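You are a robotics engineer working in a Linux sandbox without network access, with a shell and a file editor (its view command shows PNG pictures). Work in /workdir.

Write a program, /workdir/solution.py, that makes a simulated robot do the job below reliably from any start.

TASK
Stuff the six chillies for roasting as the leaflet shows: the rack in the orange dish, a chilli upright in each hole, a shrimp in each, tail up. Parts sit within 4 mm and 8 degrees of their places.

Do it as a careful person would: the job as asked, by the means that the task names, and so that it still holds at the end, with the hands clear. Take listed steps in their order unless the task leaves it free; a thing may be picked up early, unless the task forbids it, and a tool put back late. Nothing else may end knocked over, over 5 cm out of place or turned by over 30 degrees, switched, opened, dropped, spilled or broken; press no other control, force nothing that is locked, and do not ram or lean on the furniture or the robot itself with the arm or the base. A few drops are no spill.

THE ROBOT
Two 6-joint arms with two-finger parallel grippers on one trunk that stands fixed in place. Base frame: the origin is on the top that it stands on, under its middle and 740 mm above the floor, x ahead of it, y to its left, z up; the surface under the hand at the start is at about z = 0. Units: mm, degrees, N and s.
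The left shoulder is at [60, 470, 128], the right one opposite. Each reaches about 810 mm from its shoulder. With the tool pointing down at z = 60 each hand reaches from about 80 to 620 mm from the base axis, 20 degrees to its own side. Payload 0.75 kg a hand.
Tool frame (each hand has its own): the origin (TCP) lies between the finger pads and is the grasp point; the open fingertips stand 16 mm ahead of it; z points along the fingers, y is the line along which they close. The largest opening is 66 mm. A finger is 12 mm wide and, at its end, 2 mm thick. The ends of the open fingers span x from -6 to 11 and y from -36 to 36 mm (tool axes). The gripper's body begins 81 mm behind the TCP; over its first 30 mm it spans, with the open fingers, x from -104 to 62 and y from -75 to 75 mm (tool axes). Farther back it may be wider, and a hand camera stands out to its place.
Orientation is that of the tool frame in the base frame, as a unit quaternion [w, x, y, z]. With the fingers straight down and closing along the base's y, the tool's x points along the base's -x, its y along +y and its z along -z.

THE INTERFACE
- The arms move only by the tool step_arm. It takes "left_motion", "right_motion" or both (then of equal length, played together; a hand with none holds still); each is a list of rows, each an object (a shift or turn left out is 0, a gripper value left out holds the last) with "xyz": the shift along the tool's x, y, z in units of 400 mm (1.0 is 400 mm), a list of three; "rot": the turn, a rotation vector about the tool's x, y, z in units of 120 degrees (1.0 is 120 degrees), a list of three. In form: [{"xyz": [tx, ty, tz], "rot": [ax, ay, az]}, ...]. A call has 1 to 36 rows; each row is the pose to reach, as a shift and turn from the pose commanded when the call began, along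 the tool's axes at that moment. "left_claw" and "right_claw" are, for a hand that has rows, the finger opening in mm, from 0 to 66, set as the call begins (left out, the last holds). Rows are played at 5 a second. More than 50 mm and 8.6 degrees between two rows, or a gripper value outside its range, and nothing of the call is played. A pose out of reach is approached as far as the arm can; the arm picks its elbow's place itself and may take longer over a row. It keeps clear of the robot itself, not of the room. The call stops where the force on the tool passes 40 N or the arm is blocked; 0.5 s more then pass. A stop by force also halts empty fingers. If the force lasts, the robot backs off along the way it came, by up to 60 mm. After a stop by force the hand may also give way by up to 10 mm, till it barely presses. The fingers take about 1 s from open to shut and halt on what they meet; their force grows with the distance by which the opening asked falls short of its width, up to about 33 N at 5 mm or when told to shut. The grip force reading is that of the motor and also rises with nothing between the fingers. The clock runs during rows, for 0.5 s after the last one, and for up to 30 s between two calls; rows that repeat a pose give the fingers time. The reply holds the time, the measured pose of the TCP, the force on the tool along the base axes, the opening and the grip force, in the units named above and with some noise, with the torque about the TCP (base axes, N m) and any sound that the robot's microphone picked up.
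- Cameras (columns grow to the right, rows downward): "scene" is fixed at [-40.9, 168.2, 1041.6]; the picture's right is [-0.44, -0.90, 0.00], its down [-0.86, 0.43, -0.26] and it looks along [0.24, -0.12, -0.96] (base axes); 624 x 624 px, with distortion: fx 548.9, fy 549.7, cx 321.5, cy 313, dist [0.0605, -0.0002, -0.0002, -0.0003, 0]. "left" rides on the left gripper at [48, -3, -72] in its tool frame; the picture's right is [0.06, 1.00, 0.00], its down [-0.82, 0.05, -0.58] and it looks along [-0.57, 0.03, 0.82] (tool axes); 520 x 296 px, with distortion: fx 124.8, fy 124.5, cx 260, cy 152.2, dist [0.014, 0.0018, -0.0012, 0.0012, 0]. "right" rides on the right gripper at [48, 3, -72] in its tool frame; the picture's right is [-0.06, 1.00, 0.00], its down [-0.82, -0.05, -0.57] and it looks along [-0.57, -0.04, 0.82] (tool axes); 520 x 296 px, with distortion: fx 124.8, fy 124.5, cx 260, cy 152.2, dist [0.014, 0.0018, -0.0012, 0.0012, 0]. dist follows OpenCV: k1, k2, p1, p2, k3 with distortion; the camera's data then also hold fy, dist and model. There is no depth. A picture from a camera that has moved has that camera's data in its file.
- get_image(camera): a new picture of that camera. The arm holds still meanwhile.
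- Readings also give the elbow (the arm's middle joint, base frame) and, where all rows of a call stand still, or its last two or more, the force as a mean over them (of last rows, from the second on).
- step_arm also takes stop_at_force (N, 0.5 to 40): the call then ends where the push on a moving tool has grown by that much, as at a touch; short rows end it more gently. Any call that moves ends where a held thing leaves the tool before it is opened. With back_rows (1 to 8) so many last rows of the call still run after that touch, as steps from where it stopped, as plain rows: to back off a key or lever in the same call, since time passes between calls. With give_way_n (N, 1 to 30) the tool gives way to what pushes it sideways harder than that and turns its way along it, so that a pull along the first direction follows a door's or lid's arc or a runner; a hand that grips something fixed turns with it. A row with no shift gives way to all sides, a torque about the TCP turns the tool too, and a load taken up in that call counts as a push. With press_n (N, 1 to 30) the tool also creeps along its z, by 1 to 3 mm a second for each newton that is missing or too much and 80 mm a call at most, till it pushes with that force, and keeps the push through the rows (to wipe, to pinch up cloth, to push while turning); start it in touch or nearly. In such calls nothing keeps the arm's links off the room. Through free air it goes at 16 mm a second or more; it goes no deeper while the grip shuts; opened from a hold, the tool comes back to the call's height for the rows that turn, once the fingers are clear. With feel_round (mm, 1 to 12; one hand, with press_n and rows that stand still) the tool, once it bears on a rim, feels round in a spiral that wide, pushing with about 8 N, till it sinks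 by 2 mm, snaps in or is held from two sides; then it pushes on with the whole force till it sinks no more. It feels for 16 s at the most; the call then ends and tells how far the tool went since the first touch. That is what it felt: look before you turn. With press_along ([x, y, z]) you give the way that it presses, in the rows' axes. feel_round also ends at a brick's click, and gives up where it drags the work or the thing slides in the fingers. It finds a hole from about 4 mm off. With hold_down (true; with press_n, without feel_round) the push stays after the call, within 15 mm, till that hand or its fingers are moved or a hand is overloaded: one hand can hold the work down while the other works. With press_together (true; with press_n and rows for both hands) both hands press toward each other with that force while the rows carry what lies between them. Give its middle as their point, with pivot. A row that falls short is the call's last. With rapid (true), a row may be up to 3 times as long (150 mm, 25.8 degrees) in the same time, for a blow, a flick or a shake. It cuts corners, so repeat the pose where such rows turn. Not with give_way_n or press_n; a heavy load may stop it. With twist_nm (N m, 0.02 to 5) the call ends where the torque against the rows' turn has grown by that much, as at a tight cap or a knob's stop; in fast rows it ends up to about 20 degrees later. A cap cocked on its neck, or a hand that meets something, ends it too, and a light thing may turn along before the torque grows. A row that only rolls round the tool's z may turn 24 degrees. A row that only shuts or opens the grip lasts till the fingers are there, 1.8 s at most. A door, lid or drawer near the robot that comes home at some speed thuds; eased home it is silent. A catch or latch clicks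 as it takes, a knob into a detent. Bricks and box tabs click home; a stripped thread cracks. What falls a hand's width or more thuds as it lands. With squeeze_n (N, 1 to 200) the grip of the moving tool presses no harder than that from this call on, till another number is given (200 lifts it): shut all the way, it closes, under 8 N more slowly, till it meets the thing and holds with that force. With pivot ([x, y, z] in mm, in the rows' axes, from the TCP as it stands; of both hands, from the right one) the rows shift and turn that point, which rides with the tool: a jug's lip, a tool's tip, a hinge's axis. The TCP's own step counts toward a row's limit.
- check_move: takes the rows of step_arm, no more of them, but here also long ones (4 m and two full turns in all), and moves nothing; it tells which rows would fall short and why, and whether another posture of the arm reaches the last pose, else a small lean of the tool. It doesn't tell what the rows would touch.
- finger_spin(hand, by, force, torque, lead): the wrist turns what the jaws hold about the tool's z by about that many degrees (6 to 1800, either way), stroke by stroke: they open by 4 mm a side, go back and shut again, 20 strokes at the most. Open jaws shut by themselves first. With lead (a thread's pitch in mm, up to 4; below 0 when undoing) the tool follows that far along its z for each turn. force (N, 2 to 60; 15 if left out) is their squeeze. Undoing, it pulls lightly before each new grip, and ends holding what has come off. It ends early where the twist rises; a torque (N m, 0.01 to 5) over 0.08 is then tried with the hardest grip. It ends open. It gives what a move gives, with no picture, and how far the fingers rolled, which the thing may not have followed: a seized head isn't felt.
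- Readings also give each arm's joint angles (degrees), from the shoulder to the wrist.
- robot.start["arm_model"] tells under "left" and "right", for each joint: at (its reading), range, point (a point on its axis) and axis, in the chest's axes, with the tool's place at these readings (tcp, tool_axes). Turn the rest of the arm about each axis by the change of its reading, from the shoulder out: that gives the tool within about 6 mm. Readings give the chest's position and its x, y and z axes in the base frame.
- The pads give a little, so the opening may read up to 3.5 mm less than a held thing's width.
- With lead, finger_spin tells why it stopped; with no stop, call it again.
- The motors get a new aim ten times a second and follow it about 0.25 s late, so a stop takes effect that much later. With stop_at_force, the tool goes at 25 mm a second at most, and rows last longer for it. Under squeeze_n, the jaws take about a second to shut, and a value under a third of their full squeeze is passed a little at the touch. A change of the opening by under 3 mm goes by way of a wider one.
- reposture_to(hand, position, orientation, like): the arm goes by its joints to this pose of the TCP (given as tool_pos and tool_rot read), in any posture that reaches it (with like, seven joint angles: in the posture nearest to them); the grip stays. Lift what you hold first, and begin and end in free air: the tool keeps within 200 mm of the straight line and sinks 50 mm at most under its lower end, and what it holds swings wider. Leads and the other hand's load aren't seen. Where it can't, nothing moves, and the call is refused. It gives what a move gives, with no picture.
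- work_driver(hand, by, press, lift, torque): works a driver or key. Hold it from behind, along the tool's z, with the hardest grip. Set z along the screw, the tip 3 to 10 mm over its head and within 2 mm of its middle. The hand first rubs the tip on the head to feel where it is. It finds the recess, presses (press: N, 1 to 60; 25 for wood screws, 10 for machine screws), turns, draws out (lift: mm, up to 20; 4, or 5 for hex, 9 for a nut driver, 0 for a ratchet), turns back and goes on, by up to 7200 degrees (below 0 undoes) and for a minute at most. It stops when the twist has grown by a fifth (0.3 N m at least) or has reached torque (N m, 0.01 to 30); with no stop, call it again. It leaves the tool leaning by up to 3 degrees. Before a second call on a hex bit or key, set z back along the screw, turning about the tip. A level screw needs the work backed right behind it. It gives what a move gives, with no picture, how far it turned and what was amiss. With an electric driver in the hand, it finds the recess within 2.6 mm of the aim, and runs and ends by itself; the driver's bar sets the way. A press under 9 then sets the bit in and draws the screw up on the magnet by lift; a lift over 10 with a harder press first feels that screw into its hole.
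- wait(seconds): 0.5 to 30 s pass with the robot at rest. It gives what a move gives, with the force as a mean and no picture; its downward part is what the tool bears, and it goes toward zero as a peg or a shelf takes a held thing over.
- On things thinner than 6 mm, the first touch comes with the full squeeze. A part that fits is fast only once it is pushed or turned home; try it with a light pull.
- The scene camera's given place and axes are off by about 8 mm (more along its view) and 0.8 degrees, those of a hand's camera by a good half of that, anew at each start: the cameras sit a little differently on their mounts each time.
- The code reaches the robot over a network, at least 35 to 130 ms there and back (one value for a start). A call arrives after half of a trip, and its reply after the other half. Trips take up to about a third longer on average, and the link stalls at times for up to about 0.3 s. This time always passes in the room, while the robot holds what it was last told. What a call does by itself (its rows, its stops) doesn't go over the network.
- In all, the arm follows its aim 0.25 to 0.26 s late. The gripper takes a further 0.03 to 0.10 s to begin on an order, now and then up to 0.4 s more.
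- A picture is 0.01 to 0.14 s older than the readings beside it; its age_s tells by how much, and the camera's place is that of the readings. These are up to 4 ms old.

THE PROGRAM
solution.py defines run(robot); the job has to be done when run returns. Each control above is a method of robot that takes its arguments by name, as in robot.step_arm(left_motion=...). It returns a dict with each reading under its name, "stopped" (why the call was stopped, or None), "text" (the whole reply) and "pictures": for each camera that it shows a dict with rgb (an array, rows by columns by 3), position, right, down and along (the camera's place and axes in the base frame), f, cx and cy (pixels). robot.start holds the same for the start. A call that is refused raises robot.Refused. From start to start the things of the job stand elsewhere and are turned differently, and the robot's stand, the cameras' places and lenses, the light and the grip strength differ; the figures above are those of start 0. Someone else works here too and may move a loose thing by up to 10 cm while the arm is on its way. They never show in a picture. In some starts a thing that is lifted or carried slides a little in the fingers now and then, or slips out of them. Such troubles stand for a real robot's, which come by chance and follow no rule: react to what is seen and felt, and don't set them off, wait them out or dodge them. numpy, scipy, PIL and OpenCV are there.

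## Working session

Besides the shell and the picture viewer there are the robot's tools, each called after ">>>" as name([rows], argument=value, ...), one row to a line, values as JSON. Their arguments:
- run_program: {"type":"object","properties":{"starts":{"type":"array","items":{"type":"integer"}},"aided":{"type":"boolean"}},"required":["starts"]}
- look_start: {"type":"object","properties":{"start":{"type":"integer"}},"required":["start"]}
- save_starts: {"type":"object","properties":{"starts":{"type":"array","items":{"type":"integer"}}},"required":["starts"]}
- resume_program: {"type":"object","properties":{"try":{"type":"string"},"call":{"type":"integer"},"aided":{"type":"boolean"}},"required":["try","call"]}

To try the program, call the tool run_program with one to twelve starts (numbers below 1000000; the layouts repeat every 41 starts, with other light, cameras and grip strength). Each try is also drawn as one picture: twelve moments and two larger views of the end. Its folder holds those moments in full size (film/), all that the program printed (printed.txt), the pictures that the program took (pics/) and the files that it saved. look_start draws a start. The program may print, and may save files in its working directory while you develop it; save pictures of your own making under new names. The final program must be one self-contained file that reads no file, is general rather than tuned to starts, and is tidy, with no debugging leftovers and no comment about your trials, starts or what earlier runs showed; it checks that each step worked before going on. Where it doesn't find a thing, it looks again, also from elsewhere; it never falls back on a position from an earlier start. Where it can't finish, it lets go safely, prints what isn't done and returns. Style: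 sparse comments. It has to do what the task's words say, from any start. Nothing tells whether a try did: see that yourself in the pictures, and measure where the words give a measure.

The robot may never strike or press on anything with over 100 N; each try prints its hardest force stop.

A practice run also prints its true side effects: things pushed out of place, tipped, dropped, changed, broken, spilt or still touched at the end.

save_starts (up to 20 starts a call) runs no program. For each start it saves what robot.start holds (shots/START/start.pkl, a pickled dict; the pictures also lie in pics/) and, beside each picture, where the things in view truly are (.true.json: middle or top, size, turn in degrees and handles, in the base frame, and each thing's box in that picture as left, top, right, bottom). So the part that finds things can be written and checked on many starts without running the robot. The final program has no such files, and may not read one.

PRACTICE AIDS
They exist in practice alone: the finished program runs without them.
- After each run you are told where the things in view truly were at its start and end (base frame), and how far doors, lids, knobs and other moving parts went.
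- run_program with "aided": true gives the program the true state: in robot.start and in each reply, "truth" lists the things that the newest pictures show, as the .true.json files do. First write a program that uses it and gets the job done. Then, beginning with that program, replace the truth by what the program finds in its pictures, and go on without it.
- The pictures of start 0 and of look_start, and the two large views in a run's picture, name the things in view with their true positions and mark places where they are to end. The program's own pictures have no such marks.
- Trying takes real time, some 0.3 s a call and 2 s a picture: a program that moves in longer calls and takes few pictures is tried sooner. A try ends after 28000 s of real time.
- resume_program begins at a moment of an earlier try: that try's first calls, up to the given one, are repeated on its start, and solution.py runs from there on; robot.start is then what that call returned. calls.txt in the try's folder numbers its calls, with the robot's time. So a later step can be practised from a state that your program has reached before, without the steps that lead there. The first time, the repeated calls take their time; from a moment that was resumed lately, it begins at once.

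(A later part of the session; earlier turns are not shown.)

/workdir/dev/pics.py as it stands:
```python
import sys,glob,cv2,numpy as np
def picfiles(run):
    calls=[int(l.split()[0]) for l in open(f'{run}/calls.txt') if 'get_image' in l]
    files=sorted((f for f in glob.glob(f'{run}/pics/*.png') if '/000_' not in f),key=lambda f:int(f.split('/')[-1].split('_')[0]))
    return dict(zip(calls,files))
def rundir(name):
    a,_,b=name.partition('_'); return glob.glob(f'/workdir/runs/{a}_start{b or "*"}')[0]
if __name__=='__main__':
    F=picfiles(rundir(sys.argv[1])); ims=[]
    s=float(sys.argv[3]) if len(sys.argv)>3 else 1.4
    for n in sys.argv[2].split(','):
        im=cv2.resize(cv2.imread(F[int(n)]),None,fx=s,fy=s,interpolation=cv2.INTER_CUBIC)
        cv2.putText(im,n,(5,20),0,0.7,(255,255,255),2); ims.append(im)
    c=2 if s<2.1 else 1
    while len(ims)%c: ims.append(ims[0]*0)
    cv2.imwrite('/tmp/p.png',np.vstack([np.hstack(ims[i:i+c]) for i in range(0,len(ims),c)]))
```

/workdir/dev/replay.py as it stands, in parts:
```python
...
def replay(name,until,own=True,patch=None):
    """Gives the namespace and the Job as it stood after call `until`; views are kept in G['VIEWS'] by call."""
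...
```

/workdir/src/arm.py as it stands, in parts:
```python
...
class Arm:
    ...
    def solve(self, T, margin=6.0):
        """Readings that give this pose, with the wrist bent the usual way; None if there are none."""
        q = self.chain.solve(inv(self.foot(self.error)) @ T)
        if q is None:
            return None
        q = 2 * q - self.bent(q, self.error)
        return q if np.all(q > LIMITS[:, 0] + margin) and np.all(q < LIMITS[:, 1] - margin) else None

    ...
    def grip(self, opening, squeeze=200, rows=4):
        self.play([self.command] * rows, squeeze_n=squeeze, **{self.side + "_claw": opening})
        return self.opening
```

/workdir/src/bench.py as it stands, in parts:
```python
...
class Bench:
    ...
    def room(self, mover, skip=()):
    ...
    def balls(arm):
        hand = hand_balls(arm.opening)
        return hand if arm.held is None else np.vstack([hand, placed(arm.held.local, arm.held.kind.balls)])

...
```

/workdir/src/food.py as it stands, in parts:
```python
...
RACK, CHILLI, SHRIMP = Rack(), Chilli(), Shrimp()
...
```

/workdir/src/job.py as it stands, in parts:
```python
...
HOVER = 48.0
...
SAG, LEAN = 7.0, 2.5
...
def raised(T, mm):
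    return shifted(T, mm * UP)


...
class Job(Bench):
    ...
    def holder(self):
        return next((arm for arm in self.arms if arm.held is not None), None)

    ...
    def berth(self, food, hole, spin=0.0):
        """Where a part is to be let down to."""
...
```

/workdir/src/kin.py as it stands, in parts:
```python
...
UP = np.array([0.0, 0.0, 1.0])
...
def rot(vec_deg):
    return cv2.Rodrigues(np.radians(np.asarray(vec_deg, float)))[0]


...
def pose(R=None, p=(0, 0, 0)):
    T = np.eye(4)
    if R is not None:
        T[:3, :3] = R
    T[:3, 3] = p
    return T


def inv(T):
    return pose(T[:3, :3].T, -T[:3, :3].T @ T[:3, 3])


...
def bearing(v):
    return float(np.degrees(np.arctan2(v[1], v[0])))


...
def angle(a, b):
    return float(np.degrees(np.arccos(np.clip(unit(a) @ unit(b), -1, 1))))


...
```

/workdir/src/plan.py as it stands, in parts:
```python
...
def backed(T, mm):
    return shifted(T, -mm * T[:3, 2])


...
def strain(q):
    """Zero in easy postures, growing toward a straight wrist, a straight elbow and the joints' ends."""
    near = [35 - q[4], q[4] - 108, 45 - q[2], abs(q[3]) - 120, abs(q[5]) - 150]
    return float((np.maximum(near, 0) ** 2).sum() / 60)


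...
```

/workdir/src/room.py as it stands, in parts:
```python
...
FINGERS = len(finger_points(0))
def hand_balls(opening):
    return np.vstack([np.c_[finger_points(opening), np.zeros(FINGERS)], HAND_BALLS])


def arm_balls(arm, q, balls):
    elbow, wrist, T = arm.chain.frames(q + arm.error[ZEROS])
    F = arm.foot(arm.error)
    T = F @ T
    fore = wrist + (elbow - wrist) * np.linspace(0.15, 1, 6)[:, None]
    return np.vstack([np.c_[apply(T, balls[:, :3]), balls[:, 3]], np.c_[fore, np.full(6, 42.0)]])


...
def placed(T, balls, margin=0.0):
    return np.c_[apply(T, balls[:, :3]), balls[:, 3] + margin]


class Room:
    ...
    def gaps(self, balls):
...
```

>>> run_program(starts=[2], aided=true)

```text
start 2: the program ran to its end; ended at 1530 s after 725 calls; force stops 0; side effects: prawn is still touched; picture: runs/018_start2/film.png
truly, at the start (base frame, mm): roasting dish middle [250.0, 39.0, 13.0], turned -91.0 degrees; chilli rack middle [418.0, 41.0, 35.0], turned -99.0 degrees; hollow chilli middle [261.0, 420.0, 21.0], turned -168.0 degrees; whole shrimp middle [180.0, -265.0, 16.0], turned -160.0 degrees; hollow chilli middle [221.0, 311.0, 21.0], turned 178.0 degrees; whole shrimp middle [205.0, -379.0, 16.0], turned -174.0 degrees; hollow chilli middle [330.0, 394.0, 21.0], turned 175.0 degrees; whole shrimp middle [252.0, -250.0, 16.0], turned -177.0 degrees; hollow chilli middle [290.0, 286.0, 21.0], turned -171.0 degrees; whole shrimp middle [277.0, -363.0, 16.0], turned -163.0 degrees; hollow chilli middle [400.0, 369.0, 21.0], turned -169.0 degrees; whole shrimp middle [325.0, -234.0, 16.0], turned -161.0 degrees; hollow chilli middle [359.0, 260.0, 21.0], turned -180.0 degrees; whole shrimp middle [349.0, -347.0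, 16.0], turned -172.0 degrees; chilli board middle [310.0, 340.0, 4.0], turned -110.0 degrees; shrimp board middle [265.0, -306.0, 4.0], turned -78.0 degrees
truly, at the end (base frame, mm): roasting dish middle [250.0, 39.0, 13.0], turned -91.0 degrees; chilli rack middle [249.0, 36.0, 39.0], turned 88.0 degrees; hollow chilli middle [276.0, -21.0, 40.0], turned -73.0 degrees; whole shrimp middle [179.0, -265.0, 16.0], turned -160.0 degrees; hollow chilli middle [277.0, 35.0, 40.0], turned -40.0 degrees; whole shrimp middle [203.0, -379.0, 16.0], turned -174.0 degrees; hollow chilli middle [280.0, 91.0, 40.0], turned 179.0 degrees; whole shrimp middle [251.0, -250.0, 16.0], turned -177.0 degrees; hollow chilli middle [218.0, -20.0, 40.0], turned -59.0 degrees; whole shrimp middle [295.0, 41.0, 126.0], turned 18.0 degrees; hollow chilli middle [219.0, 38.0, 40.0], turned -50.0 degrees; whole shrimp middle [324.0, -234.0, 16.0], turned -161.0 degrees; hollow chilli middle [221.0, 95.0, 40.0], turned -33.0 degrees; whole shrimp middle [364.0, 7.0, 8.0], turned -48.0 degrees; shrimp board middle [264.0, -306.0, 4.0], turned -78.0 degrees; chilli leaflet middle [617.0, -7.0, 133.0], turned -91.0 degrees
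Setback: the shrimp doesn't stand in its place.
Setback: the rack isn't seen.
Setback: the shrimp isn't seen in the fingers.
Setback: not found: dish.
Setback: the shrimp isn't seen in the fingers.
calls 726 t 1530.3
```

```bash
cd /workdir; cut -c1-200 runs/018_start2/trace.txt | grep -v travel | awk '/seat_rack/{f=1} f' | head -90
```

```text
  47    97s seat_rack
  47    97s  lift_rack
  47    97s   plan_rack Plan(-1,left,None) 0.1s
  47    97s   close_on left <rack None [420.7  36.3   0. ]> @[-3.4  0.  46.1] _ _
  50   105s    look left [417.1  32.6  98.8] ra[ 2.7 -4.5 -0.1] sh[-0.4 -4.5 -0.2]  0.0s
  51   106s    grip 48 -> 48.1
  55   111s    reach [420.1  33.2  66.1] miss [-0.4  0.1 -1.8] F [-1.9  3.4 -0.2] o 48.1
  58   114s    reach [420.1  33.2  46.1] miss [-0.1  0.5  0.1] F [-3.1  2.8 -1.1] o 48.1
  59   116s    grip 0 200 -> 28.5
  60   118s   reach [420.4  33.6  94.5] miss [ 0.8  1.3 -6.4] F [-2.2  3.  -4.6] o 28.5
  60   118s  lower_rack left
  61   118s   look left [421.1  34.8  88.2]  0.0s
  61   118s   held True [421.3  37.5  76.5] err [ 3.3 -6.5  0.5] tilt 0.6/1 yaw 82/-98.0 r:n81,q0.86,0mm,0d r:n81,q0.88,0mm,0d
  63   120s   look left [403.1  32.5 138.8]  0.0s
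  65   122s   look left [428.1 133.8 187.4]  0.0s
  65   122s   locate dish
  67   126s    look left [310.5  33.  228.3] ch sh[-0.4 -4.6 -0.2]  0.1s
  69   129s    look left [289.   -8.5 185.6] sh[-0.4 -4.6 -0.2]  0.0s
  71   133s    look left [289.7  77.8 226.3]  0.0s
  73   136s    look left [316.1 289.9 299.2] sh[-0.4 -4.6 -0.2]  0.0s
  75   139s    look left [286.   79.2 243.5] ch[ 5.1 -4.6 -0.7] sh[-0.4 -4.6 -0.2]  0.0s
  77   142s    look left [379.3  22.5 225.4] ch  0.0s
  79   146s    look left [279.7 250.5 236.9]  0.0s
  81   152s    look left [205.8 244.1 207. ]  0.0s
  83   156s    look left [274.3 102.2 215.4] sh[-0.4 -4.5 -0.2]  0.0s
  85   160s    look left [311.6 424.4 201.3]  0.0s
  87   164s    look left [256.2  85.7 177.2]  0.0s
  89   168s    look left [284.6 350.9 299.4] sh[-0.4 -4.5 -0.2]  0.0s
  89   168s    admit dish [253.1  35.4 -91.4] 0.3s
  93   176s   reach [253.   38.   86.7] miss [0.1 0.7 0.9] F [ 0.   2.5 -2.8] o 28.0
  94   176s   look left [253.1  38.7  87.6]  0.0s
  94   176s   held True [253.3  36.2  75.9] err [ 3.3 -3.8 -0.1] tilt 1.2/1 yaw -92/89.0 r:n77,q0.87,0mm,0d r:n78,q0.87,0mm,0d
  96   178s   reach [252.8  38.   80.6] miss [-0.9  0.   0.3] F [ 0.   0.5 -4.5] o 28.1
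  97   180s   reach [252.8  38.   60.6] miss [-0.6  0.2 -0.6] F [ 0.8 -0.4 -2.2] o 28.1
  98   181s   reach [252.8  38.   49.6] miss [-0.6  0.5  2. ] F [-0.4  2.3  3. ] o 28.1
  99   182s   reach [252.1  38.5  51.6] miss [ 0.1 -0.  -0.2] F [0.  2.5 3.4] o 28.0
 100   184s   grip 42 -> 42.2
 100   184s   withdraw left 30
 102   187s   grip 66 -> 66.0
 104   190s   look left [276.7  49.2 186.6] di[ 3.1 -4.  -0.5] ra[ 3.  -3.9 -0.6] sh[-0.4 -4.5 -0.2]  0.1s
 104   190s  rack_is_seated True 0.6s
 104   190s fill chilli 2
 104   190s  fetch chilli 2
 104   190s   search chilli
 104   190s   plan_fetch Plan(-0,left,<chilli None [265.5 407.5  22.3]>) 2.0s
 104   190s   close_on left <chilli None [265.5 407.5  22.3]> @[-3.8 -0.  69. ] _ _
 106   197s    look left [259.  383.7  79.5] ch[ 5.3 -4.5 -0.8]  0.0s
 106   197s    review chilli 6 [267.4 416.3  21.2] err [ 6.4 -3.7  0.2] tilt 80.9/81 yaw -102/-168.0 r:n171,q0.87,0mm,1d c:n62,q1.03,1mm,0d c:n46,q1.03,0mm,0d 0.1s
 107   199s    grip 52 -> 51.9
 108   200s    reach [260.9 385.   50.1] miss [-0.8 -0.   0.6] F [0.7 0.5 1.6] o 51.9
 109   202s    reach [260.9 385.   30.1] miss [0.4 0.1 0.3] F [-0.5 -1.6  1.4] o 51.9
 110   205s    grip 0 15 -> 33.4
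 111   206s   reach [261.1 385.9  77.3] miss [-0.   1.  -1.4] F [ 0.1  0.6 -2.3] o 33.4
 112   206s   look left [261.  386.9  75.8] ch[ 5.4 -4.5 -0.8]  0.0s
 112   206s   held True [268.2 418.4  67.9] err [ 7.2 -2.6 -0.1] tilt 81.5/82 yaw -103/-168.0 c:n46,q1.02,2mm,1d c:n47,q0.99,2mm,1d
 112   206s  deliver left 2
 112   206s   best_stop (0.0, 330, 2)
 112   206s   stand left 2 330
 114   211s    look left [275.9 -21.4 127.7] ra[ 3.  -3.6 -0.6] sh[-0.3 -4.5 -0.2]  0.0s
 114   211s    held True [279.2 -22.8  95.7] err [ 2.2 -3.8  0.7] tilt 2.1/3 yaw -32/-49.0 c:n44,q0.89,2mm,0d c:n46,q0.86,3mm,1d
 115   212s    reach [276.1 -20.2 120. ] miss [-1.1  0.2 -0.6] F [-0.2 -0.3  1.2] o 33.4
 118   216s    reach [276.1 -20.2  89. ] miss [-0.3  0.  -0.3] F [-0.4  1.6 -0.5] o 33.4
 119   218s    reach [276.1 -20.2  75. ] miss [0.4 0.3 0.1] F [ 0.4 -0.2  0.6] o 33.4
 120   219s    grip 43 -> 43.0
 120   219s    withdraw left
 121   221s   inspect left 2
 122   222s    grip 66 -> 66.1
 124   227s    look left [276.1 -27.1 164.1] ra[ 3.1 -3.5 -0.6] sh[-0.3 -4.5 -0.2]  0.0s
 126   232s    look left [284.4 -22.  161.4] ra[ 3.2 -3.5 -0.6] sh[-0.3 -4.5 -0.2]  0.0s
 126   232s  fits c:n94,q0.76,2mm,4d c:n93,q0.77,2mm,3d
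 126   232s  stands chilli [279.7 -21.4  40.4] err [ 3.7 -3.4  0.4] tilt 5.5/5 yaw -2/-49.0 local [-0.5 -0.5  0.4]
 126   232s  fault 0.69 0.0s
 126   232s fill chilli 1
 126   232s  fetch chilli 1
 126   232s   search chilli
 126   232s   plan_fetch Plan(-0,left,<chilli None [222.8 301.2  22.6]>) 2.4s
 126   232s   close_on left <chilli None [222.8 301.2  22.6]> @[-3.9 -0.  69. ] _ _
 128   239s    look left [213.8 277.8  80.5] ch[ 5.6 -4.5 -0.8]  0.0s
 128   239s    review chilli 6 [226.3 308.2  21.5] err [ 5.3 -2.8  0.5] tilt 81.2/81 yaw -116/178.0 c:n62,q0.93,0mm,0d c:n60,q0.72,4mm,3d c:n63,q0.69,6mm,7d 0.1s
 129   241s    grip 52 -> 52.0
 131   243s    reach [212.2 279.5  50.3] miss [ 0.6 -0.1 -1.3] F [-0.5 -1.6  0.9] o 52.0
 132   244s    reach [212.2 279.5  30.3] miss [-0.6 -0.2  0.1] F [ 0.3 -1.3  1.4] o 52.0
 133   248s    grip 0 15 -> 33.4
 134   249s   reach [211.5 279.7  76.7] miss [-0.9 -0.6 -2. ] F [ 0.7  0.  -1. ] o 33.4
 135   249s   look left [210.6 279.   74.8] ch[ 5.6 -4.5 -0.8]  0.0s
 135   249s   held True [225.5 307.9  68.2] err [ 6.5 -4.1  1.2] tilt 80.9/81 yaw -117/177.0 c:n45,q1.03,1mm,1d c:n45,q1.06,2mm,2d
 135   249s  deliver left 1
 135   249s   best_stop (0.0, 340, 1)
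 135   249s   stand left 1 340
 137   255s    look left [279.   35.3 126.5] ra[ 3.4 -3.6 -0.6] sh[-0.2 -4.6 -0.2]  0.0s
```

View /workdir/runs/018_start2/film.png

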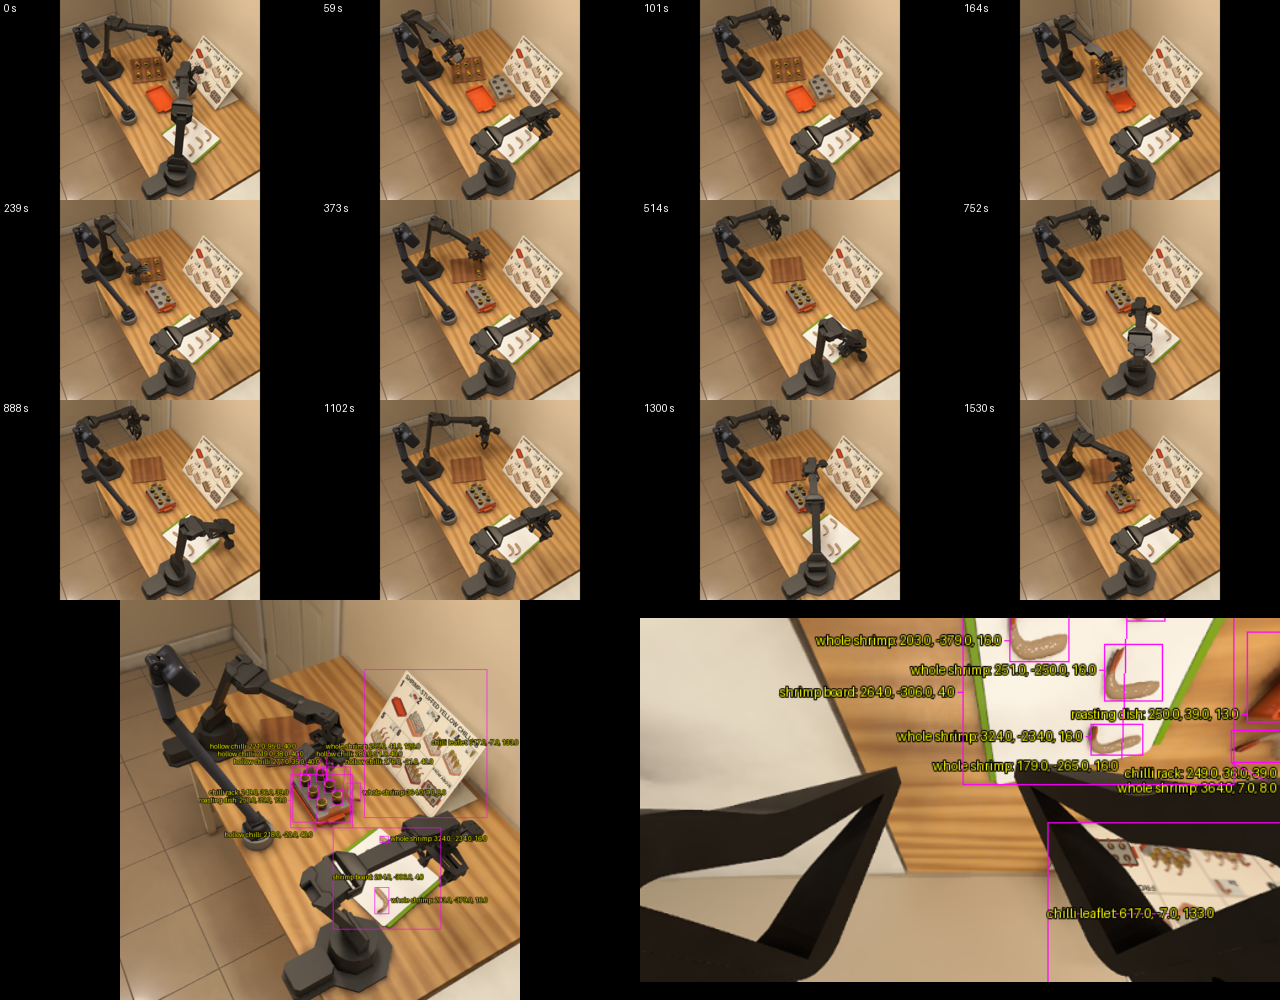

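```bash
cd /workdir; grep -e stands -e fault -e ' fits' -e straighten runs/018_start2/trace.txt | cut -c1-170 | head -30;  cut -c1-200 runs/018_start2/trace.txt | grep -v travel | awk '/fill shrimp/{f=1} f' | head -42
```

```text
 126   232s  fits c:n94,q0.76,2mm,4d c:n93,q0.77,2mm,3d
 126   232s  stands chilli [279.7 -21.4  40.4] err [ 3.7 -3.4  0.4] tilt 5.5/5 yaw -2/-49.0 local [-0.5 -0.5  0.4]
 126   232s  fault 0.69 0.0s
 147   274s  fits c:n95,q0.78,2mm,2d c:n94,q0.78,3mm,2d
 147   274s  stands chilli [281.7  35.7  40.6] err [ 2.7 -4.3  0.6] tilt 0.2/2 yaw -2/-40.0 local [0.2 0.1 0.6]
 147   274s  fault 0.16 0.0s
 168   313s  fits c:n95,q0.82,3mm,4d c:n93,q0.83,1mm,2d
 168   313s  stands chilli [283.3  93.   40.5] err [ 3.3 -4.   0.5] tilt 1.8/0 yaw -2/180.0 local [0.5 0.3 0.5]
 168   313s  fault 0.22 0.0s
 191   358s  fits c:n46,q0.78,1mm,2d c:n46,q0.74,2mm,2d
 191   358s  stands chilli [221.7 -19.2  40. ] err [ 3.7 -3.2 -0. ] tilt 0.8/1 yaw 178/-60.0 local [ 0.1 -0.3 -0. ]
 191   358s  fault 0.10 0.0s
 214   403s  fits c:n95,q0.80,2mm,2d c:n96,q0.79,2mm,2d
 214   403s  stands chilli [223.1  37.4  40.6] err [ 4.1 -2.6  0.6] tilt 1.1/1 yaw 178/-49.0 local [0.3 0.2 0.6]
 214   403s  fault 0.19 0.0s
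 238   447s  fits c:n92,q0.79,1mm,2d c:n95,q0.82,1mm,2d
 238   447s  stands chilli [224.8  94.7  40.3] err [ 4.8 -4.3  0.3] tilt 0.2/1 yaw 178/-30.0 local [ 0.3 -0.3  0.3]
 238   447s  fault 0.14 0.0s
 238   447s fill shrimp 0
 238   447s  fetch shrimp 0
 238   447s   search shrimp
 238   447s   plan_fetch Plan(-48,right,<shrimp None [ 276.5 -367.2   16.2]>) 1.3s
 238   447s   close_on right <shrimp None [ 276.5 -367.2   16.2]> @[ 1.1 -8.7 47.4] _ _
 241   456s    look right [ 297.7 -380.6   72. ] sh[-0.1 -4.7 -0.2] DOUBT dish 0.0s
 241   456s    review shrimp 6 [ 276.9 -367.5   15.9] err [-0.1 -4.5 -0.1] tilt 92.3/92 yaw -163/-163.0 s:n71,q1.00,0mm,0d 0.1s
 242   458s    grip 36 -> 36.1
 244   460s    reach [ 297.6 -377.7   44. ] miss [ 0.1  0.6 -0.7] F [ 0.1 -1.   0.7] o 36.1
 246   463s    reach [ 297.6 -377.7   24. ] miss [ 0.9  0.3 -0.2] F [ 0.5 -0.2  0.3] o 36.1
 247   466s    grip 0 12 -> 16.4
 248   468s   reach [ 298.1 -377.1   71.6] miss [0.3 0.7 0.8] F [-1.  -0.3 -1.4] o 16.4
 249   468s   look right [ 298.3 -376.4   72.3] sh[-0.1 -4.6 -0.2] DOUBT dish 0.0s
 249   468s   held True [ 277.9 -367.    64.9] err [-0.1 -5.  -0.1] tilt 93.8/92 yaw -162/-160.0 s:n30,q1.00,1mm,2d s:n31,q1.00,2mm,3d
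 249   468s  deliver right 0
 249   468s   best_stop (-inf, 350, 2)
 249   468s   lay_down right 0
 249   468s     best_stop (-inf, 350, 2)
 249   468s     best_stop (np.float64(-40.55041009535533), 50, 2)
 249   468s     best_stop (-38, 0, 2)
 249   468s     best_stop (-38, 0, 2)
 249   468s     best_stop (-38, 0, 2)
 249   468s     best_stop (-inf, 350, 2)
 249   468s     best_stop (np.float64(-40.773769870594194), 50, 2)
 249   468s     best_stop (np.float64(-40.33666748538117), 50, 2)
 249   468s     best_stop (-38, 0, 2)
 249   468s     best_stop (-38, 0, 2)
 249   468s     best_stop (np.float64(-31.18396860622551), 90, 0)
 249   468s     best_stop (np.float64(-30.91059912008677), 140, 0)
 249   468s     best_stop (np.float64(-30.500074049793874), 90, 0)
 249   468s    plan_rest @[ 241.7 -360.4   17.4] 1.7s
 251   471s    look right [ 264.6 -401.5   71.8] DOUBT dish 0.0s
 251   471s    held True [ 243.  -396.9   64.1] err [-0.  -4.9  0.1] tilt 92.4/91 yaw -150/-149.0 s:n30,q0.93,0mm,0d s:n31,q0.97,0mm,2d
 252   473s    reach [ 263.8 -401.8   44.1] miss [ 0.1 -0.6  0.2] F [ 0.4 -0.2  0.6] o 16.4
 253   475s    reach [ 263.8 -401.8   26.1] miss [ 0.4 -0.2 -0.8] F [ 0.9 -0.4  0.3] o 16.4
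 254   476s    grip 28 -> 28.3
 254   476s    withdraw right 20
 255   478s  fetch shrimp 0
 255   478s   search shrimp
 255   478s   plan_fetch Plan(-44,right,<shrimp None [ 242.1 -397.1   16.3]>) 1.3s
 255   478s   close_on right <shrimp None [ 242.1 -397.1   16.3]> @[ 1.1 -8.6 47.5] _ _
 256   481s    grip 66 -> 66.0
```

```bash
cd /workdir; cut -c1-200 runs/018_start2/trace.txt | grep -v -e travel -e '     best_stop' | awk '$1>=256' | head -75
```

```text
 256   481s    grip 66 -> 66.0
 258   482s    look right [ 264.5 -402.7   73.1] sh[-0.1 -4.6 -0.2] DOUBT dish 0.0s
 258   482s    review shrimp 6 [ 242.5 -397.6   16.1] err [-0.5 -4.6  0.1] tilt 92.0/92 yaw -149/-149.0 s:n71,q0.99,1mm,1d 0.1s
 259   484s    grip 36 -> 36.0
 260   485s    reach [ 265.  -402.5   44.2] miss [0.  0.6 1. ] F [0.5 0.5 1.1] o 36.0
 261   487s    reach [ 265.  -402.5   24.2] miss [-0.3  0.4  0.2] F [0.9 0.7 1.1] o 36.0
 262   490s    grip 0 12 -> 16.5
 263   491s   reach [ 263.6 -401.8   71.6] miss [0.  0.5 0.1] F [ 0.2 -0.4 -2.2] o 16.5
 264   491s   look right [ 263.7 -401.2   71.6] sh[-0.1 -4.6 -0.2] DOUBT dish 0.0s
 264   491s   held True [ 241.9 -397.5   64.2] err [-0.1 -4.5  0.2] tilt 92.2/92 yaw -149/-148.0 s:n30,q0.97,0mm,1d s:n30,q0.97,0mm,1d
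 264   491s  deliver right 0
 264   491s   best_stop (-inf, 350, 2)
 264   491s   lay_down right 0
 264   491s    plan_rest @[ 241.8 -360.4   17.4] 2.4s
 266   496s    look right [ 263.8 -400.8   71.5] sh[-0.1 -4.6 -0.2] DOUBT dish 0.0s
 266   496s    held True [ 242.2 -396.5   64.1] err [ 0.2 -4.5  0.1] tilt 92.7/92 yaw -150/-149.0 s:n30,q0.97,0mm,0d s:n30,q0.97,0mm,1d
 267   497s    reach [ 263.8 -401.4   43.8] miss [-0.9 -0.6  0.7] F [-0.1 -0.4  1.8] o 16.5
 268   499s    reach [ 263.8 -401.4   25.8] miss [-0.9 -0.7 -0.8] F [-0.2 -0.7  0.3] o 16.5
 269   500s    grip 28 -> 28.5
 269   500s    withdraw right 20
 270   502s  fetch shrimp 0
 270   502s   search shrimp
 270   502s   plan_fetch Plan(-44,right,<shrimp None [ 242.2 -397.1   16.3]>) 1.3s
 270   502s   close_on right <shrimp None [ 242.2 -397.1   16.3]> @[ 1.1 -8.6 47.5] _ _
 271   505s    grip 66 -> 66.2
 273   506s    look right [ 266.4 -403.    73.3] sh[-0.1 -4.6 -0.2] DOUBT dish 0.0s
 273   506s    review shrimp 6 [ 241.  -397.5   16. ] err [-1.  -4.5  0. ] tilt 92.0/92 yaw -150/-149.0 s:n71,q1.00,1mm,0d 0.1s
 274   508s    grip 36 -> 36.0
 275   509s    reach [ 263.6 -402.6   44.1] miss [-0.3 -0.9  0.4] F [-0.3  0.   0.3] o 36.0
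 276   510s    reach [ 263.6 -402.6   24.1] miss [-0.1  0.1  0.1] F [-0.7 -0.1  2. ] o 36.0
 277   514s    grip 0 12 -> 16.4
 278   516s   reach [ 263.1 -402.3   71.8] miss [-1.4 -0.1  0.2] F [ 0.3  0.3 -1.3] o 16.4
 279   516s   look right [ 261.7 -402.4   72. ] sh[-0.1 -4.6 -0.2] DOUBT dish 0.0s
 279   516s   held True [ 239.8 -398.    64.5] err [-0.2 -4.   0.5] tilt 92.7/92 yaw -149/-148.0 s:n29,q0.90,1mm,1d s:n29,q0.90,1mm,2d
 279   516s  deliver right 0
 279   516s   best_stop (-inf, 350, 2)
 279   516s   lay_down right 0
 279   516s    plan_rest @[ 241.8 -360.4   17.4] 1.6s
 281   519s    look right [ 264.6 -401.8   71.7] DOUBT dish 0.0s
 281   519s    held True [ 242.8 -397.4   63.9] err [-0.2 -4.4 -0.1] tilt 92.4/92 yaw -149/-149.0 s:n30,q0.93,0mm,0d s:n30,q0.93,0mm,1d
 282   520s    reach [ 263.9 -401.7   44.1] miss [-0.2  0.4  1. ] F [0.8 0.  0.9] o 16.4
 283   522s    reach [ 263.9 -401.7   26.1] miss [ 0.5 -0.1  0.2] F [0.1 0.2 2. ] o 16.4
 284   524s    grip 28 -> 28.5
 284   524s    withdraw right 20
 285   525s  fetch shrimp 0
 285   525s   search shrimp
 285   525s   plan_fetch Plan(-45,right,<shrimp None [ 242.2 -397.1   16.3]>) 1.1s
 285   525s   close_on right <shrimp None [ 242.2 -397.1   16.3]> @[ 1.2 -7.7 48.2] _ _
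 286   528s    grip 66 -> 65.9
 288   529s    look right [ 265.1 -402.9   72. ] sh[-0.1 -4.6 -0.2] DOUBT dish 0.0s
 288   529s    review shrimp 6 [ 242.7 -397.    16.1] err [-0.3 -4.   0.1] tilt 92.0/92 yaw -150/-149.0 s:n63,q0.92,1mm,1d s:n71,q1.00,0mm,0d 0.1s
 289   530s    grip 36 -> 36.0
 290   532s    reach [ 265.6 -402.6   43.2] miss [-0.6 -0.3 -0.8] F [-0.1 -0.6  1. ] o 36.0
 291   533s    reach [ 265.6 -402.6   23.2] miss [-0.5 -0.2 -0.8] F [ 1.4 -1.2  3.2] o 36.0
 292   537s    grip 0 12 -> 16.4
 293   538s   reach [ 265.2 -401.9   70.6] miss [ 0.3  0.3 -0.8] F [ 0.3 -0.1 -1.9] o 16.3
 294   538s   look right [ 265.6 -401.6   69.9] sh[ 0.9 -4.6 -0.2] DOUBT dish 0.0s
 294   538s   held True [ 243.7 -397.    64.1] err [-0.3 -5.   0.1] tilt 94.8/94 yaw -148/-146.0 s:n30,q0.93,3mm,3d s:n30,q0.93,3mm,5d
 294   538s  deliver right 0
 294   538s   best_stop (-inf, 350, 2)
 294   538s   lay_down right 0
 294   538s    plan_rest @[ 241.8 -360.4   17.4] 2.0s
 296   542s    look right [ 263.4 -402.1   70.3] sh[ 0.9 -4.6 -0.2] DOUBT dish 0.0s
 296   542s    held True [ 241.8 -397.    63.9] err [-0.2 -4.   0.9] tilt 92.2/92 yaw -150/-148.0 s:n30,q0.93,0mm,0d s:n31,q0.94,1mm,1d
 297   544s    reach [ 263.8 -402.4   42.9] miss [-0.1 -1.4 -0. ] F [ 0.3 -0.1  0.1] o 16.3
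 298   546s    reach [ 263.8 -402.4   24.9] miss [-0.   0.3  0. ] F [ 0.5 -1.   1.2] o 16.3
 299   547s    grip 28 -> 27.7
 299   547s    withdraw right 20
 300   549s  fetch shrimp 0
 300   549s   search shrimp
 300   549s   plan_fetch Plan(-44,right,<shrimp None [ 242.2 -397.1   16.3]>) 1.3s
 300   549s   close_on right <shrimp None [ 242.2 -397.1   16.3]> @[ 1.1 -8.6 47.5] _ _
 301   552s    grip 66 -> 65.7
 303   553s    look right [ 264.3 -403.1   72.3] sh[ 0.9 -4.6 -0.2] DOUBT dish 0.0s
 303   553s    review shrimp 6 [ 242.2 -397.    16.2] err [ 0.2 -5.   0.2] tilt 92.0/92 yaw -149/-148.0 s:n71,q1.00,1mm,1d 0.1s
```

```bash
cd /workdir; cut -c1-200 runs/018_start2/trace.txt | grep -v -e travel -e '     best_stop' -e search -e 'grip 66' -e 'grip 36' | awk '$1>=312' | awk '!(/look/ && $1>440 && $1<690)' | head -120
```

```text
 312   568s    reach [ 263.7 -401.7   43.4] miss [-1.1 -0.5  1. ] F [1.  0.3 0.4] o 16.3
 313   569s    reach [ 263.7 -401.7   25.4] miss [-0.1 -0.3 -0.1] F [-0.2 -0.4  0.5] o 16.5
 314   571s    grip 28 -> 28.4
 314   571s    withdraw right 20
 315   572s  fetch shrimp 0
 315   572s   plan_fetch Plan(-44,right,<shrimp None [ 242.2 -397.1   16.3]>) 0.9s
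 315   572s   close_on right <shrimp None [ 242.2 -397.1   16.3]> @[ 1.1 -8.6 47.5] _ _
 318   576s    look right [ 265.2 -402.1   72.5] sh[ 0.9 -4.6 -0.2] DOUBT dish 0.0s
 318   576s    review shrimp 6 [ 241.8 -397.3   16.1] err [-0.2 -4.3  0.1] tilt 92.0/92 yaw -149/-149.0 s:n71,q0.99,1mm,1d 0.1s
 320   579s    reach [ 264.4 -402.2   44.2] miss [-0.3 -0.  -0.8] F [-0.4 -0.7  1.8] o 36.0
 321   581s    reach [ 264.4 -402.2   24.2] miss [ 0.1  0.5 -0.1] F [0.4 0.1 1.7] o 36.0
 322   584s    grip 0 12 -> 16.6
 323   586s   reach [ 264.2 -401.4   71.3] miss [-1.   1.7 -0.7] F [-0.4 -0.1 -1.2] o 16.6
 324   586s   look right [ 263.3 -399.7   70.6] sh[ 0.9 -4.6 -0.2] DOUBT dish 0.0s
 324   586s   held True [ 241.4 -395.7   63.8] err [ 0.4 -4.7  0.8] tilt 93.3/93 yaw -149/-148.0 s:n30,q0.93,1mm,1d s:n30,q0.93,1mm,2d
 324   586s  deliver right 0
 324   586s   best_stop (-inf, 350, 2)
 324   586s   lay_down right 0
 324   586s    plan_rest @[ 241.7 -360.4   17.4] 2.3s
 326   589s    look right [ 263.2 -402.3   71.9] DOUBT dish 0.0s
 326   589s    held True [ 241.6 -398.    64.6] err [ 0.6 -5.   0.6] tilt 91.6/92 yaw -150/-149.0 s:n30,q0.97,0mm,0d s:n30,q0.97,0mm,1d
 327   591s    reach [ 263.8 -401.5   43.5] miss [-0.2  0.2  0.8] F [ 0.4 -0.7  0.4] o 16.5
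 328   593s    reach [ 263.8 -401.5   25.5] miss [-0.5 -0.9  0.3] F [0.  0.  0.6] o 16.5
 329   594s    grip 28 -> 28.4
 329   594s    withdraw right 20
 330   596s fill shrimp 1
 330   596s  fetch shrimp 1
 330   596s   plan_fetch Plan(-44,right,<shrimp None [ 242.1 -397.1   16.3]>) 1.4s
 330   596s   close_on right <shrimp None [ 242.1 -397.1   16.3]> @[ 1.1 -8.6 47.5] _ _
 333   600s    look right [ 265.3 -403.3   73.7] sh[ 0.9 -4.6 -0.2] DOUBT dish 0.0s
 333   600s    review shrimp 6 [ 241.4 -397.6   16.2] err [ 0.4 -4.6  0.2] tilt 92.0/92 yaw -150/-149.0 s:n71,q1.00,1mm,0d 0.0s
 335   603s    reach [ 263.9 -402.8   44.3] miss [-0.1  0.5 -0.3] F [-0.2 -0.4  1.2] o 36.0
 337   606s    reach [ 263.9 -402.8   24.3] miss [-0.8 -0.3 -0.7] F [ 0.3 -0.5  0.5] o 36.0
 338   609s    grip 0 12 -> 16.6
 339   611s   reach [ 263.4 -402.4   71.4] miss [ 1.8 -0.5 -1. ] F [ 0.9  0.  -2.5] o 16.4
 340   611s   look right [ 265.3 -403.    70.4] sh[ 0.9 -4.6 -0.2] DOUBT dish 0.0s
 340   611s   held True [ 243.4 -398.6   63.5] err [ 0.4 -4.6  0.5] tilt 92.9/93 yaw -149/-148.0 s:n30,q0.93,1mm,1d s:n29,q0.93,1mm,2d
 340   611s  deliver right 1
 340   611s   best_stop (-inf, 350, 2)
 340   611s   lay_down right 1
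 340   611s    plan_rest @[ 241.7 -360.4   17.4] 2.3s
 342   615s    look right [ 265.6 -401.8   72.2] sh[ 0.9 -4.6 -0.2] DOUBT dish 0.0s
 342   615s    held True [ 244.  -397.3   64.5] err [-0.  -4.3  0.5] tilt 91.4/91 yaw -150/-149.0 s:n30,q0.93,0mm,0d s:n30,q0.93,0mm,2d
 343   616s    reach [ 263.8 -401.8   43.7] miss [ 0.3  0.3 -0.2] F [ 0.  -0.3  1.1] o 16.4
 344   618s    reach [ 263.8 -401.8   25.7] miss [-0.1 -0.4  0.8] F [0.4 0.3 0.6] o 16.4
 345   619s    grip 28 -> 28.0
 345   619s    withdraw right 20
 346   621s  fetch shrimp 1
 346   621s   plan_fetch Plan(-44,right,<shrimp None [ 242.1 -397.1   16.3]>) 1.4s
 346   621s   close_on right <shrimp None [ 242.1 -397.1   16.3]> @[ 1.1 -8.6 47.5] _ _
 349   626s    look right [ 264.7 -402.2   72.4] sh[ 0.9 -4.6 -0.2] DOUBT dish 0.0s
 349   626s    review shrimp 6 [ 242.1 -397.5   16.1] err [ 0.1 -4.5  0.1] tilt 92.0/92 yaw -150/-149.0 s:n71,q1.00,0mm,0d 0.1s
 351   628s    reach [ 264.7 -402.6   44.2] miss [-0.4  1.2  0.2] F [-0.3 -0.5  1.2] o 36.0
 355   633s    reach [ 264.7 -402.6   24.2] miss [ 0.1 -0.2  0.6] F [-1.3  0.5 -0.2] o 36.0
 356   637s    grip 0 12 -> 16.5
 357   638s   reach [ 265.2 -402.7   73.2] miss [-0.5  0.  -0.3] F [ 0.5  0.  -2.2] o 16.5
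 358   638s   look right [ 264.7 -402.6   73. ] sh[ 0.9 -4.6 -0.2] DOUBT dish 0.0s
 358   638s   held True [ 242.4 -398.    64.2] err [ 0.4 -4.   0.2] tilt 93.6/92 yaw -148/-147.0 s:n30,q0.97,2mm,2d s:n31,q0.97,2mm,3d
 358   638s  deliver right 1
 358   638s   best_stop (np.float64(-40.0433186411169), 50, 2)
 358   638s   stand right 2 50
 360   645s    look right [287.  -23.8 137.3] ra[ 3.6 -3.4 -0.6] DOUBT dish 0.0s
 360   645s    held True [291.1  -5.9 118.4] err [ 5.1 -4.9 -3.6] tilt 3.6/2 yaw 48/48.0 s:n32,q0.56,2mm,0d s:n34,q0.76,5mm,4d
 363   648s    reach [288.7 -24.5 138. ] miss [-0.2  1.  -0. ] F [-0.8 -2.2 -0.1] o 16.5
 364   650s    reach [288.7 -24.5 113. ] miss [-1.  -0.  -0.1] F [ 0.5  0.1 -0.7] o 16.5
 367   654s    reach [288.7 -24.5  99. ] miss [-0.7 -0.5 -1.1] F [0.4 1.1 0.8] o 16.5
 368   656s    grip 28 -> 28.3
 368   656s    withdraw right
 369   657s   inspect right 2
 372   666s    look right [288.  -21.5 162.9] ch[ 5.8 -4.4 -0.8] ra[ 3.6 -3.4 -0.6] DOUBT dish 0.0s
 374   670s    look right [276.5 -13.9 164.3] ch[ 5.7 -4.3 -0.8] ra[ 3.7 -3.3 -0.6] DOUBT dish 0.0s
 374   670s    SETBACK in inspect the shrimp doesn't stand in its place
 374   670s   SETBACK in inspect the shrimp doesn't stand in its place
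 374   670s  SETBACK in fill the shrimp doesn't stand in its place
 374   670s recover
 374   670s fill shrimp 1
 374   670s  fetch shrimp 1
 376   675s    look right [ 252.2 -309.3  138.5] sh[ 1.  -4.5 -0.2] DOUBT dish 0.0s
 376   675s    review shrimp 5 c:n59,q0.44,2mm,3d c:n59,q0.49,3mm,3d s:n90,q0.37,3mm,7d s:n96,q0.54,2mm,20d s:n67,q1.00,0mm,0d s:n71,q1.00,1mm,1d s:n66,q1.00,1mm,1d s:n71,q1.00,0mm,0d 2.3s
 378   680s    look right [ 216.5 -218.2  137.7] sh[ 1.  -4.4 -0.2] DOUBT dish 0.0s
 378   680s    review shrimp 5 s:n71,q0.97,0mm,0d s:n70,q0.96,1mm,0d s:n58,q1.00,1mm,0d 2.6s
 380   685s    look right [ 217.1 -405.6  138.1] sh[ 0.9 -4.4 -0.2] DOUBT dish 0.0s
 380   685s    review shrimp 5 s:n70,q1.00,0mm,0d s:n71,q0.89,0mm,0d 2.3s
 382   690s    look right [ 330.5 -239.   138.7] ra[ 3.6 -3.3 -0.6] sh[ 0.9 -4.4 -0.2] DOUBT dish 0.0s
 382   690s    review shrimp 5 s:n58,q0.98,1mm,0d s:n71,q1.00,1mm,0d s:n39,q0.41,12mm,1d s:n70,q0.36,15mm,3d 2.6s
 384   695s    look right [ 326.8 -354.7  137.2] sh[ 0.9 -4.5 -0.2] DOUBT dish 0.0s
 384   695s    review shrimp 5 s:n71,q0.89,1mm,0d s:n69,q0.99,0mm,1d 2.6s
 386   700s    look right [ 366.9 -334.5  138.3] sh[ 0.8 -4.5 -0.2] DOUBT dish 0.0s
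 386   700s    review shrimp 5 s:n71,q1.00,1mm,0d s:n61,q0.87,0mm,1d s:n70,q0.54,5mm,3d 2.4s
 388   705s    look right [ 313.9 -137.2  138.9] ra[ 3.5 -3.3 -0.6] sh[ 0.9 -4.5 -0.2] DOUBT dish 0.0s
 388   705s    review shrimp 5 s:n71,q0.90,1mm,1d s:n40,q0.15,6mm,0d s:n71,q0.52,4mm,1d s:n61,q0.52,5mm,2d 2.5s
 390   710s    look right [291.1  33.2 144.6] ra[ 3.6 -3.3 -0.6] DOUBT dish 0.1s
 390   710s    review shrimp 5 s:n28,q0.36,11mm,2d s:n56,q0.29,16mm,9d s:n60,q0.53,12mm,2d 2.3s
 392   715s    look right [400.4 -16.4 137. ] DOUBT dish 0.0s
 392   715s    review shrimp 5  2.2s
 394   719s    look right [199.6  38.9 138.5] ra[ 3.5 -3.3 -0.6] DOUBT dish 0.0s
 394   719s    review shrimp 5 s:n27,q0.15,13mm,1d s:n65,q0.58,4mm,0d 2.4s
 396   724s    look right [301.8 -83.1 138. ] ra[ 3.6 -3.3 -0.6] sh[ 0.8 -4.5 -0.2] DOUBT dish 0.0s
 396   724s    review shrimp 5 s:n46,q0.09,6mm,1d s:n59,q0.22,9mm,9d s:n64,q0.38,4mm,4d 2.3s
 399   733s    look left [306.3 150.8 138.8] ch[ 5.7 -4.3 -0.8] ra[ 3.5 -3.3 -0.6] DOUBT dish 0.0s
 399   733s    review shrimp 5  2.5s
 402   742s    look right [ 344.9 -239.5  137.4] sh[ 0.8 -4.5 -0.2] DOUBT dish 0.0s
 402   742s    review shrimp 5 s:n57,q0.98,0mm,0d s:n71,q1.00,0mm,1d s:n40,q0.65,16mm,5d 2.3s
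 404   746s    look right [ 340.8 -377.3  136.4] sh[ 0.7 -4.5 -0.2] DOUBT dish 0.0s
 404   746s    review shrimp 5 s:n71,q0.90,0mm,0d s:n70,q1.00,1mm,0d 2.5s
 406   752s    look right [ 201.4 -265.6  138.3] sh[ 0.6 -4.5 -0.2] DOUBT dish 0.0s
 406   752s    review shrimp 5 s:n71,q1.00,0mm,0d s:n65,q1.00,1mm,0d s:n70,q0.17,6mm,5d 2.1s
 408   757s    look right [ 206.3 -397.9  138.3] sh[ 0.6 -4.5 -0.3] DOUBT dish 0.0s
 408   757s    review shrimp 5 s:n71,q0.90,1mm,0d s:n71,q1.00,0mm,0d s:n71,q0.28,4mm,3d 2.5s
 410   762s    look right [ 457.5 -232.5  144.9] DOUBT dish 0.0s
 410   762s    review shrimp 5  2.1s
 412   768s    look right [ 480.  -426.5  139.3] DOUBT dish 0.0s
 412   768s    review shrimp 5 s:n66,q0.27,12mm,3d s:n71,q0.41,11mm,4d s:n71,q0.27,11mm,4d s:n71,q0.25,15mm,1d s:n71,q0.25,11mm,19d 2.5s
 414   775s    look right [344.9 -78.3 135.1] ra[ 3.4 -3.4 -0.6] sh[ 0.5 -4.5 -0.3] DOUBT dish 0.0s
 414   775s    review shrimp 5  2.3s
 416   781s    look right [ 340.1 -536.2  139.9] DOUBT dish 0.0s
 416   781s    review shrimp 5 s:n71,q0.35,7mm,4d s:n71,q0.23,8mm,6d s:n70,q0.26,6mm,1d 2.6s
 418   788s    look right [ 200.4 -104.   139. ] di[ 3.3 -4.1 -0.6] ra[ 3.4 -3.4 -0.6] sh[ 0.5 -4.5 -0.3]  0.0s
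 418   788s    review shrimp 5 s:n70,q0.43,4mm,3d s:n63,q0.40,2mm,2d s:n61,q0.43,10mm,10d 2.5s
 420   795s    look right [ 206.3 -561.2  139.5]  0.0s
```

```bash
cd /workdir; python3 dev/pics.py 018 349,358,360,372,374,390
```

```text
(no output)
```

View /tmp/p.png

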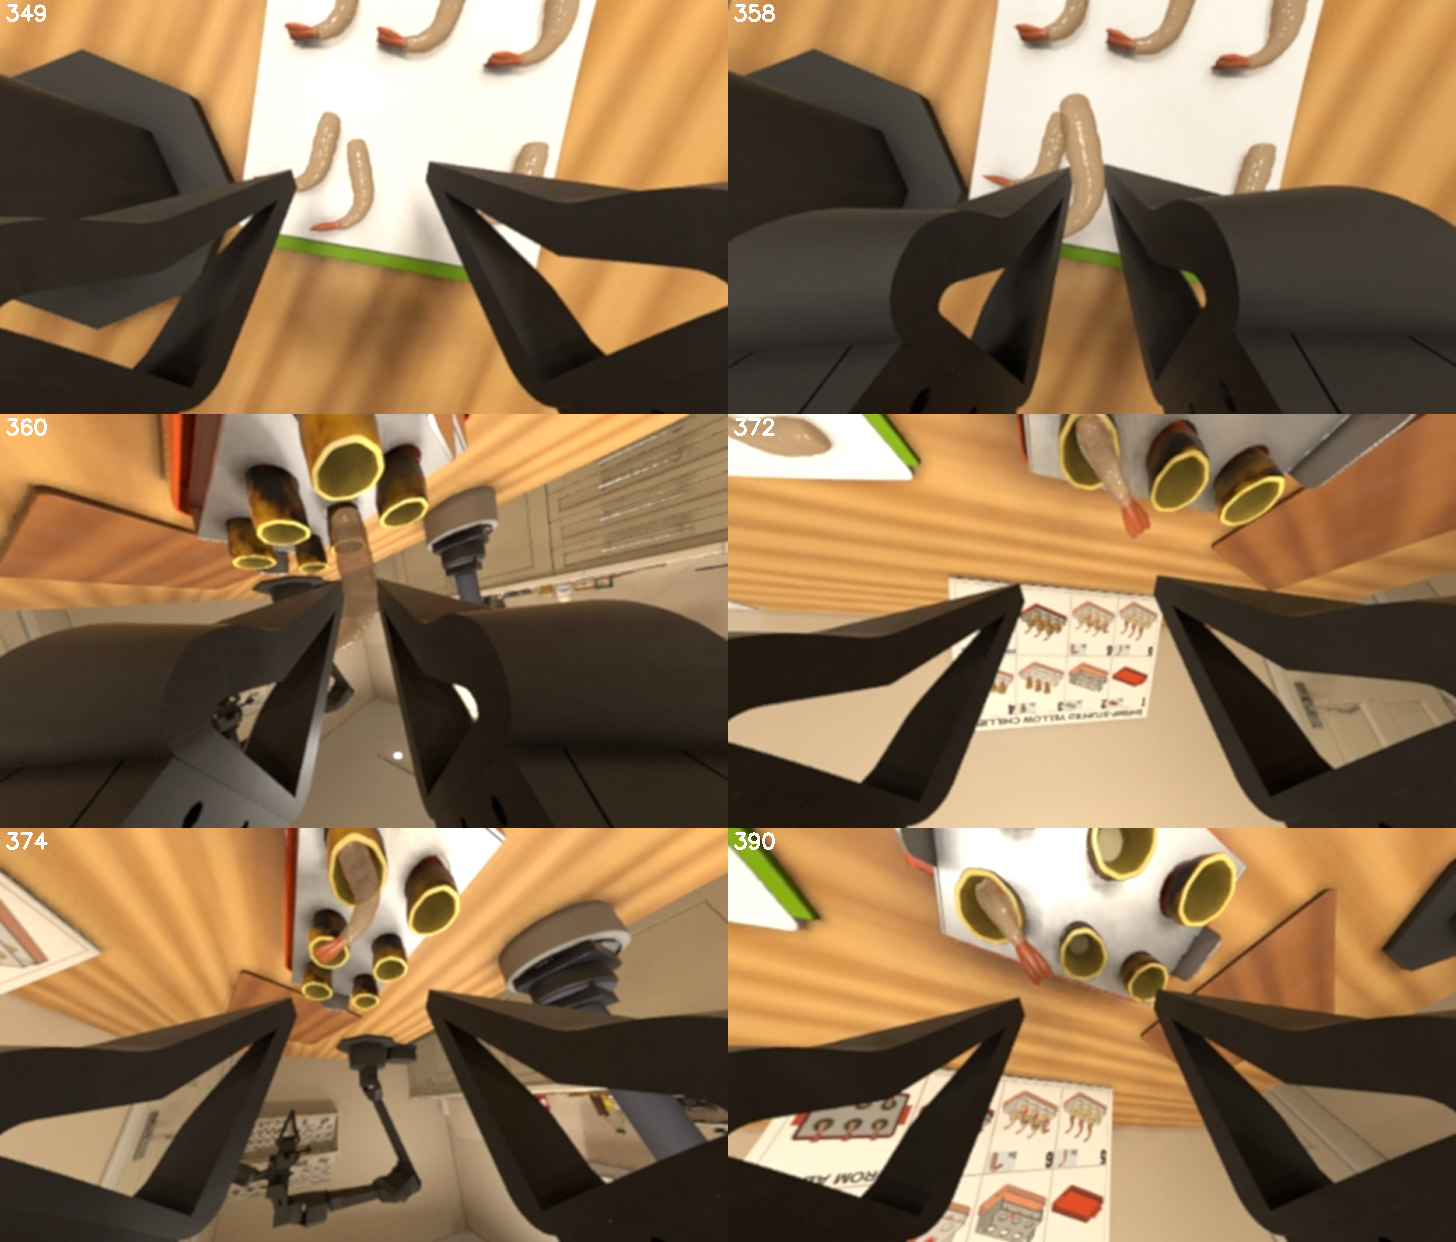

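```bash
cd /workdir; cat > dev/v1.py <<'EOF'
from replay import *
G,J=replay('018',264); globals().update(G)
arm=J.holder(); part=arm.held; grip=inv(part.local); room=J.room(None,[part,*J.arms]); print(grip.round(2))
for hole in (0,2):
  for spin in range(0,360,20):
    T=J.berth(SHRIMP,hole,spin); P=raised(T,9)@grip; o=[]
    for X in (P,raised(T,HOVER)@grip,backed(P,35)):
        q=arm.solve(X)
        if q is None: o.append('noIK'); continue
        g=room.gaps(arm_balls(arm,q,hand_balls(28))); k=g[FINGERS:].argmin()
        o.append(f'f{g[:FINGERS].min():.1f} b{g[FINGERS:].min():.0f}#{k} s{strain(q):.0f}')
    print(hole,spin,f'{bearing(P[:3,2]):.0f} pitch {angle(P[:3,2],-UP):.0f}',o, room.gaps(placed(T @ pose(rot([0, SAG, 0])), SHRIMP.balls[-4:])).min().round())
EOF
cd dev; time python3 v1.py
```

```text
Still running in the background as job /tmp/bash_jobs.1000/ca413fcf04dd (pid 5004).
```

```bash
top -bn1 | head -12; cat /tmp/bash_jobs.1000/ca413fcf04dd/std*; env | grep -i -e thread -e omp; nproc; python3 -c "import os;print(os.cpu_count())"
```

```text
top - 06:27:57 up  3:28,  0 users,  load average: 1.02, 0.91, 0.58
Tasks: 82 total, 2 running, 80 sleep, 0 d-sleep, 0 stopped, 0 zombie
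%Cpu(s): 51.2 us,  2.4 sy,  0.0 ni, 46.3 id,  0.0 wa,  0.0 hi,  0.0 si,  0.0 st 
MiB Mem :   3984.8 total,   1791.3 free,   2252.8 used,    129.6 buff/cache     
MiB Swap:      0.0 total,      0.0 free,      0.0 used.   1731.9 avail Mem 

  PID USER      PR  NI    VIRT    RES    SHR S  %CPU  %MEM     TIME+ COMMAND
 5007 agent     20   0 2436404   1.9g  53264 R  98.9  50.0   9:49.01 python3.13
    1 root      10 -10   66480  13700  10008 S   4.9   0.3   0:38.24 process_a+
  440 root      20   0   22096  16400   5556 S   4.9   0.4   1:29.75 python3.13
    2 root      20   0       0      0      0 S   0.0   0.0   0:00.00 kthreadd
    3 root      20   0       0      0      0 S   0.0   0.0   0:00.00 pool_work+
2
2
```

```bash
kill -- -$(cat /tmp/bash_jobs.1000/ca413fcf04dd/pid); cd /workdir/dev; timeout 100 python3 -c "
import faulthandler; faulthandler.dump_traceback_later(70,exit=True)
exec(open('v1.py').read())" 2>&1 | tail -40 | cut -c1-200
```

```text
Timeout (0:01:10)!
Thread 0x00007f145f4f7780 (most recent call first):
  <invalid frame>
```

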